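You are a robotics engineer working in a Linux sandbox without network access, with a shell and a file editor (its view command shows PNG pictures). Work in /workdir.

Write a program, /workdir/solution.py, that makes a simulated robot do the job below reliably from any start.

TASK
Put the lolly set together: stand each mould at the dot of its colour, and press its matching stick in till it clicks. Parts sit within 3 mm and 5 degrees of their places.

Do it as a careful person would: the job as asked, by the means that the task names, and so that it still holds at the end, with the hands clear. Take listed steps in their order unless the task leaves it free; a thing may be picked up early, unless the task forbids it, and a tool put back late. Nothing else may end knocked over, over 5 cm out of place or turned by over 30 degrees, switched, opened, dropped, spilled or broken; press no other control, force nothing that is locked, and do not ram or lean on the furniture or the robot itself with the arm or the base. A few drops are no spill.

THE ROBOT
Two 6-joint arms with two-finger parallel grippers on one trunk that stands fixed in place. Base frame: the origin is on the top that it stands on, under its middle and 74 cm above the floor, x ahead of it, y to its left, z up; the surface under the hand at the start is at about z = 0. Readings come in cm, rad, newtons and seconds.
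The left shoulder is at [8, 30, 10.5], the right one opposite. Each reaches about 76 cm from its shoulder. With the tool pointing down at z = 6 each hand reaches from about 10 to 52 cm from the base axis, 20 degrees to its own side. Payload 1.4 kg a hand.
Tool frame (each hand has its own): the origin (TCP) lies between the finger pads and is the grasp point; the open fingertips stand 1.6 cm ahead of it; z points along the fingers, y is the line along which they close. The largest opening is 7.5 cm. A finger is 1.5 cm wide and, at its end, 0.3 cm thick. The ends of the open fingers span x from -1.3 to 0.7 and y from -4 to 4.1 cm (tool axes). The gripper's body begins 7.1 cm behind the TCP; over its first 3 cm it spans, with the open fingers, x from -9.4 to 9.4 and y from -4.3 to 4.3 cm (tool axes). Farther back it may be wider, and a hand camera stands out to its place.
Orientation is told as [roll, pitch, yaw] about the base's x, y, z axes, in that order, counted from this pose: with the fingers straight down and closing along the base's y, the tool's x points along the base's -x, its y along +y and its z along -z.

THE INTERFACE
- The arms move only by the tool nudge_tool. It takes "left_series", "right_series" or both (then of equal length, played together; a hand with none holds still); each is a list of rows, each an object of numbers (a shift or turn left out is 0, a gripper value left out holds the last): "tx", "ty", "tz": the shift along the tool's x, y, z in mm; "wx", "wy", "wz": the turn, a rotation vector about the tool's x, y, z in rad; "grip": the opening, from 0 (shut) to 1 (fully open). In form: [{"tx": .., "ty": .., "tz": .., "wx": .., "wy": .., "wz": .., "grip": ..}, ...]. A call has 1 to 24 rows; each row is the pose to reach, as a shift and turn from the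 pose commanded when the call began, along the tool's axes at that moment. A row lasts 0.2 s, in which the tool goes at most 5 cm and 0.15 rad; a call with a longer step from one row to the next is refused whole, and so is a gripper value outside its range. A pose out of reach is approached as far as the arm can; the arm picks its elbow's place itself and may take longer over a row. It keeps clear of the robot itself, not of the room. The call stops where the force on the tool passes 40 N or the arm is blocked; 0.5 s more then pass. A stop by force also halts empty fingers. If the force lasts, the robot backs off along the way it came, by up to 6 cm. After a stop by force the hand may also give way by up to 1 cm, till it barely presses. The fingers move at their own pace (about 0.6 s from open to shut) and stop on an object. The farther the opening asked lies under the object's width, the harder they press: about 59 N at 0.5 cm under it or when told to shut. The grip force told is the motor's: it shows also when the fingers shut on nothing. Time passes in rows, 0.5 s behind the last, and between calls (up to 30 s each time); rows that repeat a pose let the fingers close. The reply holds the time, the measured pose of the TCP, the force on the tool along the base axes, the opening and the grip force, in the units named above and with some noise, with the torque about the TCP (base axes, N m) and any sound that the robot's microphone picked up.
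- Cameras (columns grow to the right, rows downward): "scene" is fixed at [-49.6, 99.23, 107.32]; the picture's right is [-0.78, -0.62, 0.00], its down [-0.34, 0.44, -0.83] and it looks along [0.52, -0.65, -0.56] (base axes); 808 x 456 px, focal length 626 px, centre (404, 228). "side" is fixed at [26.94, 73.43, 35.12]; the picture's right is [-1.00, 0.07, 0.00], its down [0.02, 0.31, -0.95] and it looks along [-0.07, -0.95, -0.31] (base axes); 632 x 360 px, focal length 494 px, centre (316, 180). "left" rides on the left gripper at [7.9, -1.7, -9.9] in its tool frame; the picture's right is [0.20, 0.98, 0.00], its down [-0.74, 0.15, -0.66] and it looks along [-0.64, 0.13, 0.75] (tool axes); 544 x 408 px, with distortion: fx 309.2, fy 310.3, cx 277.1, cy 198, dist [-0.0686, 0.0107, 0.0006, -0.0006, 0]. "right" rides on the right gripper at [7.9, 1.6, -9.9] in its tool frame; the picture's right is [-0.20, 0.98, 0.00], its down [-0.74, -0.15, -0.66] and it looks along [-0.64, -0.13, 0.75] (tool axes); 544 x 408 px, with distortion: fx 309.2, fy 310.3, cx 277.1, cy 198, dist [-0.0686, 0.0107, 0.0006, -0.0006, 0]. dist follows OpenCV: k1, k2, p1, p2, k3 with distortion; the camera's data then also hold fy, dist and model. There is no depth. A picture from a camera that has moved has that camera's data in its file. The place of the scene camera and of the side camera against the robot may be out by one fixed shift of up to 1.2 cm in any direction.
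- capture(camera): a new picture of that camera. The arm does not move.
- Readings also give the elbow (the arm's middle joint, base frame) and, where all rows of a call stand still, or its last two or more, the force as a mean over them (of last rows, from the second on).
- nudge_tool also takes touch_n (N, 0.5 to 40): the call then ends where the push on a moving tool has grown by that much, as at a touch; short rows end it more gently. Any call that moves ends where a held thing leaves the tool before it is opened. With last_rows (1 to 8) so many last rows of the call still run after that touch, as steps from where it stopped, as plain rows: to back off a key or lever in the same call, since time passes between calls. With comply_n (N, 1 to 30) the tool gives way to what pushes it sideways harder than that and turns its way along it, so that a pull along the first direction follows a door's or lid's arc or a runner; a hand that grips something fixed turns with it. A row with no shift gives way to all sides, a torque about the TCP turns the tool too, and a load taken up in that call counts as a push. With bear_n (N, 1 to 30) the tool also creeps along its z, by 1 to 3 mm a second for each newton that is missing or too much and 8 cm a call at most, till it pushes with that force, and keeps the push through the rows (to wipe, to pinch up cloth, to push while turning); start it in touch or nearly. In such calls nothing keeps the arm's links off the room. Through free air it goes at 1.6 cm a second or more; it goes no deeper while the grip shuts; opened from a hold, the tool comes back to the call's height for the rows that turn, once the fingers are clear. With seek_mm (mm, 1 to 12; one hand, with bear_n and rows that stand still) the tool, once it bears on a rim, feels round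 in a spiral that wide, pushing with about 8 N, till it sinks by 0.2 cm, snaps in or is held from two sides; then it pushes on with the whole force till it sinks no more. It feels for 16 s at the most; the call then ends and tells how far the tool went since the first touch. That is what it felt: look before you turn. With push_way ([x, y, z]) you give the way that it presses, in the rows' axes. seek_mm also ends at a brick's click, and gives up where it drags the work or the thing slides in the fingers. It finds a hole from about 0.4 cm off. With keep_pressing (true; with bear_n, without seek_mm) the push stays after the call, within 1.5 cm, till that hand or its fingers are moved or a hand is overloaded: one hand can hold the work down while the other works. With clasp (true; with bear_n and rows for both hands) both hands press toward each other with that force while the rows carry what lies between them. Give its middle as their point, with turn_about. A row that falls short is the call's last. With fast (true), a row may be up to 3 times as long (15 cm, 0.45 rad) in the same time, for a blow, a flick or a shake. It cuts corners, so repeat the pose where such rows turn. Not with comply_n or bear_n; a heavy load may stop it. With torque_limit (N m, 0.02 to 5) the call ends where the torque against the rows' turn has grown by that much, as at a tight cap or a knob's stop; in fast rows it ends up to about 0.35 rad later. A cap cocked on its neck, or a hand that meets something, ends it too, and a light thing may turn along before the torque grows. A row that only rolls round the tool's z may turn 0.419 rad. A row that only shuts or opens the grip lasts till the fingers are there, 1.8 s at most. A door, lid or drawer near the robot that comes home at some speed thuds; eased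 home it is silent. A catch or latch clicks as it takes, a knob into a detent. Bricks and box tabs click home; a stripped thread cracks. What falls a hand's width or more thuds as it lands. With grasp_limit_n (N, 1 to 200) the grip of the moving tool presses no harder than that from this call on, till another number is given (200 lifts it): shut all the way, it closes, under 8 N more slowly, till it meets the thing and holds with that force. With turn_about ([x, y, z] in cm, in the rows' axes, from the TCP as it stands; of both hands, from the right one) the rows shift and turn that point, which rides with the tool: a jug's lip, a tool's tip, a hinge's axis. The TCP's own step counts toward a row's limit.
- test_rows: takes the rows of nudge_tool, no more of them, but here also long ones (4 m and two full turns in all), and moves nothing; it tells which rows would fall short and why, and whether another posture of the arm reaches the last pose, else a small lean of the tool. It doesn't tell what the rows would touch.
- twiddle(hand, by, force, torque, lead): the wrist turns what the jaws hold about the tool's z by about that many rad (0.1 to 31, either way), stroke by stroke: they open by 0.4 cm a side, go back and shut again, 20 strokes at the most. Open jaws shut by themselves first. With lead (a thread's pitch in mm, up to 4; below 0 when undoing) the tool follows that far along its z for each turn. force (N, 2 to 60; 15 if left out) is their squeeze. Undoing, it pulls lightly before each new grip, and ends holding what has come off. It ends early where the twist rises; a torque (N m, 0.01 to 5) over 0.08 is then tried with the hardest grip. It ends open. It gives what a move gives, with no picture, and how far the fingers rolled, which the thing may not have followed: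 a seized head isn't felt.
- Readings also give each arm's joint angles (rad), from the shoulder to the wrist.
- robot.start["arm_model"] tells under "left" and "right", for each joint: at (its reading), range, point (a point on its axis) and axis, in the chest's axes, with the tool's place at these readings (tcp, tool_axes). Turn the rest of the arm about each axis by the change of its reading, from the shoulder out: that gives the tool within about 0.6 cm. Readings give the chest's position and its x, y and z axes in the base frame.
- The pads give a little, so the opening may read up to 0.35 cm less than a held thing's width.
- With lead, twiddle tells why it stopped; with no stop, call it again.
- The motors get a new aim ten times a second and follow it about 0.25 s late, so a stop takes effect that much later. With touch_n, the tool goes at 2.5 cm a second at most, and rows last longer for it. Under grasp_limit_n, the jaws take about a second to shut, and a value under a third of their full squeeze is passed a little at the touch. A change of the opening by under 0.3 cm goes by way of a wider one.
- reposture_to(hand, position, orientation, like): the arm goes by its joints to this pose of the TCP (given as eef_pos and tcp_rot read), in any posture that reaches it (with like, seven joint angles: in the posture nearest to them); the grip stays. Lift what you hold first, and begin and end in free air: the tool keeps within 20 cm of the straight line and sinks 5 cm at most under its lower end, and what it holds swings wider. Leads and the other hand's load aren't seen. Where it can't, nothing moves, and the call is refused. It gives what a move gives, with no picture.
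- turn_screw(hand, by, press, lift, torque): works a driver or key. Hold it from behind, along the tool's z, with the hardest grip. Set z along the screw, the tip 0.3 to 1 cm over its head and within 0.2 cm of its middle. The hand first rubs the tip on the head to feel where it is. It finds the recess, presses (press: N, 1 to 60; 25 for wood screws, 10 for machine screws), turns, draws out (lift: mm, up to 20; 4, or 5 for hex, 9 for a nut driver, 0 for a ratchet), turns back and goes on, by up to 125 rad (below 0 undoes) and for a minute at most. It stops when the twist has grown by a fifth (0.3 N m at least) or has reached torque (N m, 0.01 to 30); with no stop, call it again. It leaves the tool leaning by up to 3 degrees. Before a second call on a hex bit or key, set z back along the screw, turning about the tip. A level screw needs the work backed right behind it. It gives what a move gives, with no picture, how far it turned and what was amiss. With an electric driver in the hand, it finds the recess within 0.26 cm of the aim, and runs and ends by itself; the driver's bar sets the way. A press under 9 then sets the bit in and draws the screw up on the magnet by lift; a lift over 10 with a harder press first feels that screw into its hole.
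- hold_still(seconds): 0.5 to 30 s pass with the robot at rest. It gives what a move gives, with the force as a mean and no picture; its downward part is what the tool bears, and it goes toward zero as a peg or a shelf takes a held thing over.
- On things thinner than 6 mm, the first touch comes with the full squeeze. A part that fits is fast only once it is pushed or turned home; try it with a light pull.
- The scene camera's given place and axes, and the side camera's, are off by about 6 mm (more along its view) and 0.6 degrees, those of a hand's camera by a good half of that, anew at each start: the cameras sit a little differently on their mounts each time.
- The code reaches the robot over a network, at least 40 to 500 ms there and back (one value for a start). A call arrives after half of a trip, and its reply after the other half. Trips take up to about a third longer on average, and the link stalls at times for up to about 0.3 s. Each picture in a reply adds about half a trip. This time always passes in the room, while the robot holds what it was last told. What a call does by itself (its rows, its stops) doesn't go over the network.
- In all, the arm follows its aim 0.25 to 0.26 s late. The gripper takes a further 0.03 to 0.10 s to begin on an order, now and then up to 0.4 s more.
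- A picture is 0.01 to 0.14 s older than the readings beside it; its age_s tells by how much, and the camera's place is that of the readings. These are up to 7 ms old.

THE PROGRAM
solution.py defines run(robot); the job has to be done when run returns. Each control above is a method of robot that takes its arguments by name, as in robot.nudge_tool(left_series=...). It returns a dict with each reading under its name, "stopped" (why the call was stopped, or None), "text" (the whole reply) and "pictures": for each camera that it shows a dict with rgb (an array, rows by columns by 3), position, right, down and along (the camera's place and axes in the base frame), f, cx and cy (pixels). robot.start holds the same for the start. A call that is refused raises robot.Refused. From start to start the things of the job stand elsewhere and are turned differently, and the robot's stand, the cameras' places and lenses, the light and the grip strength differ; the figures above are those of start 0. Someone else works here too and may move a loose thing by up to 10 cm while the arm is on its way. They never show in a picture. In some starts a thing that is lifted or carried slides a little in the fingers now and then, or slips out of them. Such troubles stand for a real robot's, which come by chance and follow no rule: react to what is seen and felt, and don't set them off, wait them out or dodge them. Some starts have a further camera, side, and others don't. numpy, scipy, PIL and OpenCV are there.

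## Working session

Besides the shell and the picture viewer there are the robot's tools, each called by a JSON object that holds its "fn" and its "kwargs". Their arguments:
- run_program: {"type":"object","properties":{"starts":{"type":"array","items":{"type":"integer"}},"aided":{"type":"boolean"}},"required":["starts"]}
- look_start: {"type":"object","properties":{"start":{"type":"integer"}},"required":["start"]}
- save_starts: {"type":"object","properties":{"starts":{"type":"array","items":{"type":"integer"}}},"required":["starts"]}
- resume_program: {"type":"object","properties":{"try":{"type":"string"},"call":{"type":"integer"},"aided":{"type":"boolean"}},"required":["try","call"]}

Start 0 reads:
time: 0.0
left_eef_pos: [39.35, 29.63, 12.29]
left_tcp_rot: [-0.005, 0.032, 0.0]
left_wrist_force: [-0.3, -0.4, 1.0]
left_torque: [-0.03, 0.03, -0.02]
left_gripper_width: 7.49
left_finger_force: 0.1
left_joint angles: [0.007, 0.443, 0.0, 1.295, 1.435, 1.566, 0.009]
left_elbow: [19.34, 29.97, 34.36]
right_eef_pos: [20.31, -52.21, 12.55]
right_tcp_rot: [-0.007, 0.004, -0.005]
right_wrist_force: [-0.1, -0.4, -0.2]
right_torque: [-0.02, 0.01, 0.02]
right_gripper_width: 7.49
right_finger_force: 0.0
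right_joint angles: [-0.867, 0.066, 0.0, 1.756, 1.316, 1.578, -0.864]
right_elbow: [8.53, -32.91, 36.85]
chest position: [-0.0, -0.01, 10.49]
chest axes: [[1.0, 0.0, 0.0], [0.0, 1.0, 0.0], [0.0, 0.0, 1.0]]
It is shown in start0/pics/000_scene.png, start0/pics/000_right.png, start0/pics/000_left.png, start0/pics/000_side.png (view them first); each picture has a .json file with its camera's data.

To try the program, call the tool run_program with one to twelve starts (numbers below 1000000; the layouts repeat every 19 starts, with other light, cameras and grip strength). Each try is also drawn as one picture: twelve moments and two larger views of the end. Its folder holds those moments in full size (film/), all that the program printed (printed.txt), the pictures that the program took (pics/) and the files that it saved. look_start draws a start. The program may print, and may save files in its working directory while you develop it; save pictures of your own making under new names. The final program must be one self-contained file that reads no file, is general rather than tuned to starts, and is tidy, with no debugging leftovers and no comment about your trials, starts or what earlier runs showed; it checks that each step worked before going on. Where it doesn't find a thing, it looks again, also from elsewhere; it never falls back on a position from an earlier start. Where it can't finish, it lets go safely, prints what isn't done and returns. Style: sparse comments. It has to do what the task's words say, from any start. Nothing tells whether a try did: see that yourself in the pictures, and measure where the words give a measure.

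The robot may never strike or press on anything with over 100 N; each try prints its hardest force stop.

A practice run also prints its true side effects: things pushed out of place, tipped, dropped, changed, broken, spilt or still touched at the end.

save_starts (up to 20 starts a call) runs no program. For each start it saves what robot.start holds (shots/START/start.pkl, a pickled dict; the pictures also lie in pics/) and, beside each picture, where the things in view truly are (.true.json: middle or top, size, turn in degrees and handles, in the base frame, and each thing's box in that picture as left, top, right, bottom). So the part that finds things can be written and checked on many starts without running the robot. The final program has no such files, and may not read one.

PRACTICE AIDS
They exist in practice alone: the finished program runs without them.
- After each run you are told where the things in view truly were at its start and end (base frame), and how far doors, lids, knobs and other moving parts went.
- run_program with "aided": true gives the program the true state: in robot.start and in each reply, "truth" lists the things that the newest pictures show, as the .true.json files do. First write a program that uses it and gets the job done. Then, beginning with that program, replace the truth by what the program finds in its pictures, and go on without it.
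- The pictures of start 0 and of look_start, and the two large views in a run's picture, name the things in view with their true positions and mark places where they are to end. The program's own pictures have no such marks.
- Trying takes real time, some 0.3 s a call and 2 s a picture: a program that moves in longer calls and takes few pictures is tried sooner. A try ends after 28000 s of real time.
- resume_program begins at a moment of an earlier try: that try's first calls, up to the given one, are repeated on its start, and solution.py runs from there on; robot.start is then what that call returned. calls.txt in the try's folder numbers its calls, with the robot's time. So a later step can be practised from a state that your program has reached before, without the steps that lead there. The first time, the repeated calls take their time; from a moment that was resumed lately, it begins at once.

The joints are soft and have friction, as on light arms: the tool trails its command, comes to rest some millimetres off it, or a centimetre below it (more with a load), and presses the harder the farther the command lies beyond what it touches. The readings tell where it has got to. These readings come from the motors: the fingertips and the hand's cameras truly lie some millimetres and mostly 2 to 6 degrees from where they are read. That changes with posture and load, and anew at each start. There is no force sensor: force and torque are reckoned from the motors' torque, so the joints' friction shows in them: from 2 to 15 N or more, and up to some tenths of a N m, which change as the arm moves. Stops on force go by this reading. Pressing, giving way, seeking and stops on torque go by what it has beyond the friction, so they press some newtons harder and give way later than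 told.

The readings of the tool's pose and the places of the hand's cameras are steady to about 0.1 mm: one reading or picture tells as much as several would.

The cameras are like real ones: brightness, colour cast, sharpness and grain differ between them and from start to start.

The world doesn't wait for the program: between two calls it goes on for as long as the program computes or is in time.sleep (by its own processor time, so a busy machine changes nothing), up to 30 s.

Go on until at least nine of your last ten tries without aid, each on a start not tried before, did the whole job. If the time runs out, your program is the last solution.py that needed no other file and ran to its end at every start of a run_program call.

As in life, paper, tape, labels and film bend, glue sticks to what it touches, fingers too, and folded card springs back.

```bash
cd /workdir; ls -laR . | head -50; cat start0/pics/*.json; nproc; free -g
```

```text
.:
total 16
drwxr-xr-x  4 agent agent 4096 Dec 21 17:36 .
drwxr-xr-x 22 root  root  4096 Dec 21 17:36 ..
drwxr-xr-x  2 agent agent 4096 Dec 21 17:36 pics
drwxr-xr-x  3 agent agent 4096 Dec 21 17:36 start0

./pics:
total 8
drwxr-xr-x 2 agent agent 4096 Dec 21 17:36 .
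drwxr-xr-x 4 agent agent 4096 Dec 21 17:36 ..

./start0:
total 12
drwxr-xr-x 3 agent agent 4096 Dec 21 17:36 .
drwxr-xr-x 4 agent agent 4096 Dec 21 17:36 ..
drwxr-xr-x 2 agent agent 4096 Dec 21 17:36 pics

./start0/pics:
total 1340
drwxr-xr-x 2 agent agent   4096 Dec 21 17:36 .
drwxr-xr-x 3 agent agent   4096 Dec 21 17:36 ..
-rw-r--r-- 1 agent agent    273 Jan  1  1970 000_left.json
-rw-r--r-- 1 agent agent 257148 Jan  1  1970 000_left.png
-rw-r--r-- 1 agent agent    277 Jan  1  1970 000_right.json
-rw-r--r-- 1 agent agent 244822 Jan  1  1970 000_right.png
-rw-r--r-- 1 agent agent    196 Jan  1  1970 000_scene.json
-rw-r--r-- 1 agent agent 503474 Jan  1  1970 000_scene.png
-rw-r--r-- 1 agent agent    194 Jan  1  1970 000_side.json
-rw-r--r-- 1 agent agent 336404 Jan  1  1970 000_side.png
{"position": [31.8, 27.96, 22.41], "right": [-0.2024, 0.9793, 0.0021], "down": [0.7597, 0.1556, 0.6315], "along": [0.6181, 0.1293, -0.7754], "f": 309.2, "cx": 277.1, "cy": 198.0, "fy": 310.3, "dist": [-0.0686, 0.0107, 0.0006, -0.0006, 0], "model": "radial", "age_s": 0.023}{"position": [12.36, -50.39, 22.64], "right": [0.2083, 0.9781, -0.0082], "down": [0.7408, -0.1523, 0.6543], "along": [0.6387, -0.1423, -0.7562], "f": 309.2, "cx": 277.1, "cy": 198.0, "fy": 310.3, "dist": [-0.0686, 0.0107, 0.0006, -0.0006, 0], "model": "radial", "age_s": 0.028}{"position": [-49.6, 99.23, 107.32], "right": [-0.7845, -0.6202, 0.0], "down": [-0.3446, 0.4359, -0.8314], "along": [0.5156, -0.6522, -0.5556], "f": 626.4, "cx": 404.0, "cy": 228.0, "age_s": 0.05}{"position": [26.94, 73.43, 35.12], "right": [-0.9974, 0.0715, 0.0], "down": [0.0221, 0.3081, -0.9511], "along": [-0.068, -0.9487, -0.3089], "f": 494.5, "cx": 316.0, "cy": 180.0, "age_s": 0.046}2
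               total        used        free      shared  buff/cache   available
Mem:               3           0           3           0           0           3
Swap:              0           0           0
```

View /workdir/start0/pics/000_scene.png

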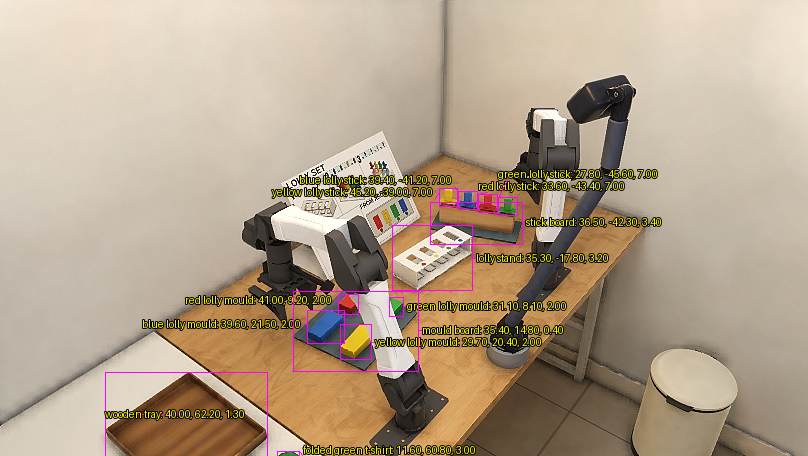

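View /workdir/start0/pics/000_right.png

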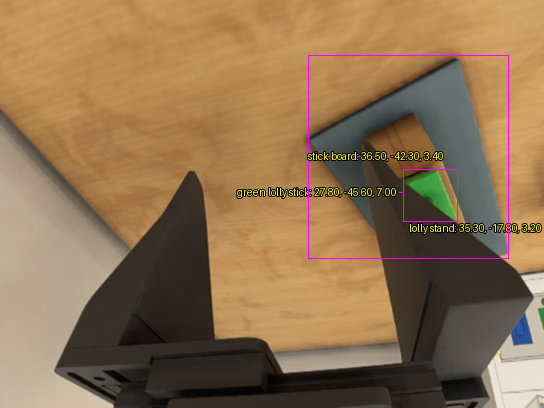

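View /workdir/start0/pics/000_left.png

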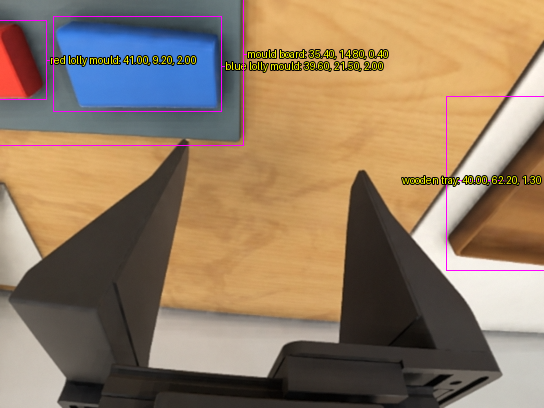

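View /workdir/start0/pics/000_side.png

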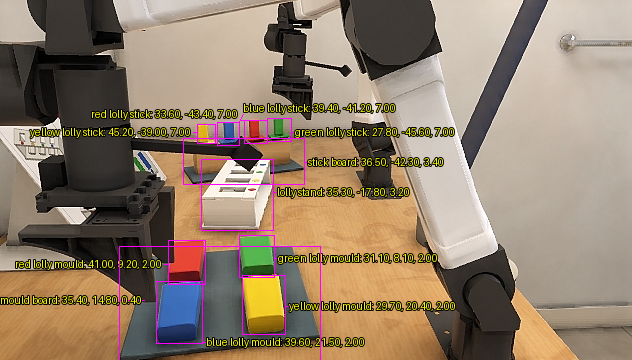

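{"fn": "save_starts", "kwargs": {"starts": [0,1,2,3,4,5,6,7,8,9,10,11,12,13,14,15,16,17,18]}}

```text
shots/0: start.pkl, pics/000_scene.true.json, pics/000_right.true.json, pics/000_left.true.json, pics/000_side.true.json
shots/1: start.pkl, pics/000_scene.true.json, pics/000_right.true.json, pics/000_left.true.json, pics/000_side.true.json
shots/2: start.pkl, pics/000_scene.true.json, pics/000_right.true.json, pics/000_left.true.json, pics/000_side.true.json
shots/3: start.pkl, pics/000_scene.true.json, pics/000_right.true.json, pics/000_left.true.json, pics/000_side.true.json
shots/4: start.pkl, pics/000_scene.true.json, pics/000_right.true.json, pics/000_left.true.json, pics/000_side.true.json
shots/5: start.pkl, pics/000_scene.true.json, pics/000_right.true.json, pics/000_left.true.json, pics/000_side.true.json
shots/6: start.pkl, pics/000_scene.true.json, pics/000_right.true.json, pics/000_left.true.json, pics/000_side.true.json
shots/7: start.pkl, pics/000_scene.true.json, pics/000_right.true.json, pics/000_left.true.json, pics/000_side.true.json
shots/8: start.pkl, pics/000_scene.true.json, pics/000_right.true.json, pics/000_left.true.json, pics/000_side.true.json
shots/9: start.pkl, pics/000_scene.true.json, pics/000_right.true.json, pics/000_left.true.json, pics/000_side.true.json
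shots/10: start.pkl, pics/000_scene.true.json, pics/000_right.true.json, pics/000_left.true.json, pics/000_side.true.json
shots/11: start.pkl, pics/000_scene.true.json, pics/000_right.true.json, pics/000_left.true.json, pics/000_side.true.json
shots/12: start.pkl, pics/000_scene.true.json, pics/000_right.true.json, pics/000_left.true.json, pics/000_side.true.json
shots/13: start.pkl, pics/000_scene.true.json, pics/000_right.true.json, pics/000_left.true.json, pics/000_side.true.json
shots/14: start.pkl, pics/000_scene.true.json, pics/000_right.true.json, pics/000_left.true.json, pics/000_side.true.json
shots/15: start.pkl, pics/000_scene.true.json, pics/000_right.true.json, pics/000_left.true.json, pics/000_side.true.json
shots/16: start.pkl, pics/000_scene.true.json, pics/000_right.true.json, pics/000_left.true.json, pics/000_side.true.json
shots/17: start.pkl, pics/000_scene.true.json, pics/000_right.true.json, pics/000_left.true.json, pics/000_side.true.json
shots/18: start.pkl, pics/000_scene.true.json, pics/000_right.true.json, pics/000_left.true.json, pics/000_side.true.json
```

```bash
cd /workdir; ls -R shots/0; cat shots/0/pics/000_scene.true.json; echo; python3 -c "
import pickle
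d=pickle.load(open('shots/0/start.pkl','rb'))
for k,v in d.items():
    if k=='pictures':
        for c,p in v.items(): print(c,{a:(b if a!='rgb' else b.shape) for a,b in p.items()})
    else: print(k,':',v)
"; python3 -V; pip list 2>/dev/null
```

```text
shots/0:
pics
start.pkl

shots/0/pics:
000_left.json
000_left.png
000_left.true.json
000_right.json
000_right.png
000_right.true.json
000_scene.json
000_scene.png
000_scene.true.json
000_side.json
000_side.png
000_side.true.json
{"time_s": 0.0, "things": [{"name": "lolly stand", "centre": [35.3, -17.8, 3.2], "size": [23.6, 10.0, 6.3], "yaw": -95.0, "tilt": 0, "foot_top_z": [0.0, 6.3], "box": [392, 225, 472, 290]}, {"name": "red lolly mould", "centre": [41.0, 9.2, 2.0], "size": [2.6, 4.8, 8.8], "yaw": -84.0, "tilt": 89, "foot_top_z": [0.6, 3.4], "box": [338, 294, 358, 314]}, {"name": "yellow lolly mould", "centre": [29.7, 20.4, 2.0], "size": [2.6, 4.8, 8.8], "yaw": -84.0, "tilt": 89, "foot_top_z": [0.6, 3.4], "box": [340, 324, 371, 359]}, {"name": "green lolly mould", "centre": [31.1, 8.1, 2.0], "size": [2.6, 4.8, 8.8], "yaw": -84.0, "tilt": 89, "foot_top_z": [0.6, 3.4], "box": [389, 297, 403, 316]}, {"name": "blue lolly mould", "centre": [39.6, 21.5, 2.0], "size": [2.6, 4.8, 8.8], "yaw": -84.0, "tilt": 89, "foot_top_z": [0.6, 3.4], "box": [307, 310, 344, 343]}, {"name": "red lolly stick", "centre": [33.6, -43.4, 7.0], "size": [3.0, 5.2, 10.3], "yaw": -69.0, "tilt": 0, "foot_top_z": [1.8, 12.1], "box": [478, 194, 497, 212]}, {"name": "yellow lolly stick", "centre": [45.2, -39.0, 7.0], "size": [3.0, 5.2, 10.3], "yaw": -69.0, "tilt": 0, "foot_top_z": [1.8, 12.1], "box": [439, 188, 457, 206]}, {"name": "green lolly stick", "centre": [27.8, -45.6, 7.0], "size": [3.0, 5.2, 10.3], "yaw": -69.0, "tilt": 0, "foot_top_z": [1.8,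 12.1], "box": [498, 197, 517, 215]}, {"name": "blue lolly stick", "centre": [39.4, -41.2, 7.0], "size": [3.0, 5.2, 10.3], "yaw": -69.0, "tilt": 0, "foot_top_z": [1.8, 12.1], "box": [458, 191, 477, 209]}, {"name": "mould board", "centre": [35.4, 14.8, 0.4], "size": [24.0, 22.0, 0.8], "yaw": -84.0, "tilt": 0, "foot_top_z": [0.0, 0.8], "box": [293, 291, 418, 371]}, {"name": "stick board", "centre": [36.5, -42.3, 3.4], "size": [12.0, 27.0, 6.8], "yaw": -69.0, "tilt": 0, "foot_top_z": [0.0, 6.8], "box": [430, 202, 522, 244]}, {"name": "wooden tray", "centre": [40.0, 62.2, 1.3], "size": [21.0, 27.0, 2.5], "yaw": -90.0, "tilt": 0, "foot_top_z": [0.0, 2.5], "box": [105, 372, 267, 456]}, {"name": "folded green t-shirt", "centre": [11.6, 60.8, 3.0], "size": [18.0, 19.9, 2.0], "yaw": -89.0, "tilt": 0, "foot_top_z": [1.8, 4.3], "box": [277, 451, 299, 456]}]}
stopped : None
text : time: 0.0
left_eef_pos: [39.35, 29.63, 12.29]
left_tcp_rot: [-0.005, 0.032, 0.0]
left_wrist_force: [-0.3, -0.4, 1.0]
left_torque: [-0.03, 0.03, -0.02]
left_gripper_width: 7.49
left_finger_force: 0.1
left_joint angles: [0.007, 0.443, 0.0, 1.295, 1.435, 1.566, 0.009]
left_elbow: [19.34, 29.97, 34.36]
right_eef_pos: [20.31, -52.21, 12.55]
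right_tcp_rot: [-0.007, 0.004, -0.005]
right_wrist_force: [-0.1, -0.4, -0.2]
right_torque: [-0.02, 0.01, 0.02]
right_gripper_width: 7.49
right_finger_force: 0.0
right_joint angles: [-0.867, 0.066, 0.0, 1.756, 1.316, 1.578, -0.864]
right_elbow: [8.53, -32.91, 36.85]
chest position: [-0.0, -0.01, 10.49]
chest axes: [[1.0, 0.0, 0.0], [0.0, 1.0, 0.0], [0.0, 0.0, 1.0]]
time : 0.0
left_eef_pos : [39.35, 29.63, 12.29]
left_tcp_rot : [-0.005, 0.032, 0.0]
left_wrist_force : [-0.3, -0.4, 1.0]
left_torque : [-0.03, 0.03, -0.02]
left_gripper_width : 7.49
left_finger_force : 0.1
left_joint angles : [0.007, 0.443, 0.0, 1.295, 1.435, 1.566, 0.009]
left_elbow : [19.34, 29.97, 34.36]
right_eef_pos : [20.31, -52.21, 12.55]
right_tcp_rot : [-0.007, 0.004, -0.005]
right_wrist_force : [-0.1, -0.4, -0.2]
right_torque : [-0.02, 0.01, 0.02]
right_gripper_width : 7.49
right_finger_force : 0.0
right_joint angles : [-0.867, 0.066, 0.0, 1.756, 1.316, 1.578, -0.864]
right_elbow : [8.53, -32.91, 36.85]
chest position : [-0.0, -0.01, 10.49]
chest axes : [[1.0, 0.0, 0.0], [0.0, 1.0, 0.0], [0.0, 0.0, 1.0]]
scene {'position': array([-49.6 ,  99.23, 107.32]), 'right': array([-0.7845, -0.6202,  0.    ]), 'down': array([-0.3446,  0.4359, -0.8314]), 'along': array([ 0.5156, -0.6522, -0.5556]), 'f': 626.4, 'cx': 404.0, 'cy': 228.0, 'age_s': 0.05, 'rgb': (456, 808, 3)}
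right {'position': array([ 12.36, -50.39,  22.64]), 'right': array([ 0.2083,  0.9781, -0.0082]), 'down': array([ 0.7408, -0.1523,  0.6543]), 'along': array([ 0.6387, -0.1423, -0.7562]), 'f': 309.2, 'cx': 277.1, 'cy': 198.0, 'fy': 310.3, 'dist': array([-0.0686,  0.0107,  0.0006, -0.0006,  0.    ]), 'model': 'radial', 'age_s': 0.028, 'rgb': (408, 544, 3)}
left {'position': array([31.8 , 27.96, 22.41]), 'right': array([-0.2024,  0.9793,  0.0021]), 'down': array([0.7597, 0.1556, 0.6315]), 'along': array([ 0.6181,  0.1293, -0.7754]), 'f': 309.2, 'cx': 277.1, 'cy': 198.0, 'fy': 310.3, 'dist': array([-0.0686,  0.0107,  0.0006, -0.0006,  0.    ]), 'model': 'radial', 'age_s': 0.023, 'rgb': (408, 544, 3)}
side {'position': array([26.94, 73.43, 35.12]), 'right': array([-0.9974,  0.0715,  0.    ]), 'down': array([ 0.0221,  0.3081, -0.9511]), 'along': array([-0.068 , -0.9487, -0.3089]), 'f': 494.5, 'cx': 316.0, 'cy': 180.0, 'age_s': 0.046, 'rgb': (360, 632, 3)}
arm_model : {'left': {'at': [0.00785, 0.44331, 0.0, 1.29503, 1.43414, 1.56608, 0.00873], 'range': [[-2.58309, 3.01942], [-1.53589, 2.05949], [0.0, 0.0], [0.03491, 3.05433], [-1.53589, 1.53589], [0.03491, 3.10669], [-2.05949, 2.05949]], 'point': [[6.0, 30.0, -4.09], [8.0, 29.98, 0.0], [8.0, 29.98, 0.0], [19.32, 29.89, 23.85], [44.48, 29.7, 25.68], [48.2, 29.67, 18.16], [44.14, 29.68, 14.76]], 'axis': [[0.0, 0.0, -1.0], [0.0078, 1.0, 0.0], [0.0, 0.0, 0.0], [0.0078, 1.0, 0.0], [0.0078, 1.0, 0.0], [0.9995, -0.0078, -0.0309], [0.031, 0.0044, 0.9995]], 'slides': [False, False, False, False, False, False, False], 'tcp': [39.34, 29.62, 1.8], 'tool_axes': [[-0.9995, -0.0008, 0.031], [-0.001, 1.0, -0.0044], [-0.031, -0.0044, -0.9995]]}, 'right': {'at': [-0.8676, 0.06632, 0.0, 1.75528, 1.3165, 1.5776, -0.86324], 'range': [[-2.58309, 3.01942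], [-1.53589, 2.05949], [0.0, 0.0], [0.03491, 3.05433], [-1.53589, 1.53589], [0.03491, 3.10669], [-2.05949, 2.05949]], 'point': [[6.0, -30.0, -4.09], [7.3, -31.52, 0.0], [7.3, -31.52, 0.0], [8.43, -32.86, 26.35], [24.74, -52.1, 26.08], [27.31, -55.13, 18.69], [24.74, -52.14, 15.15]], 'axis': [[0.0, 0.0, 1.0], [0.7627, 0.6467, 0.0], [0.0, 0.0, 0.0], [0.7627, 0.6467, 0.0], [0.7627, 0.6467, 0.0], [-0.6467, 0.7627, -0.0034], [-0.0029, -0.0069, -1.0]], 'slides': [False, False, False, False, False, False, False], 'tcp': [20.3, -52.21, 2.06], 'tool_axes': [[-1.0, 0.0044, 0.0029], [0.0044, 1.0, -0.007], [-0.0029, -0.0069, -1.0]]}}
Python 3.13.15
```

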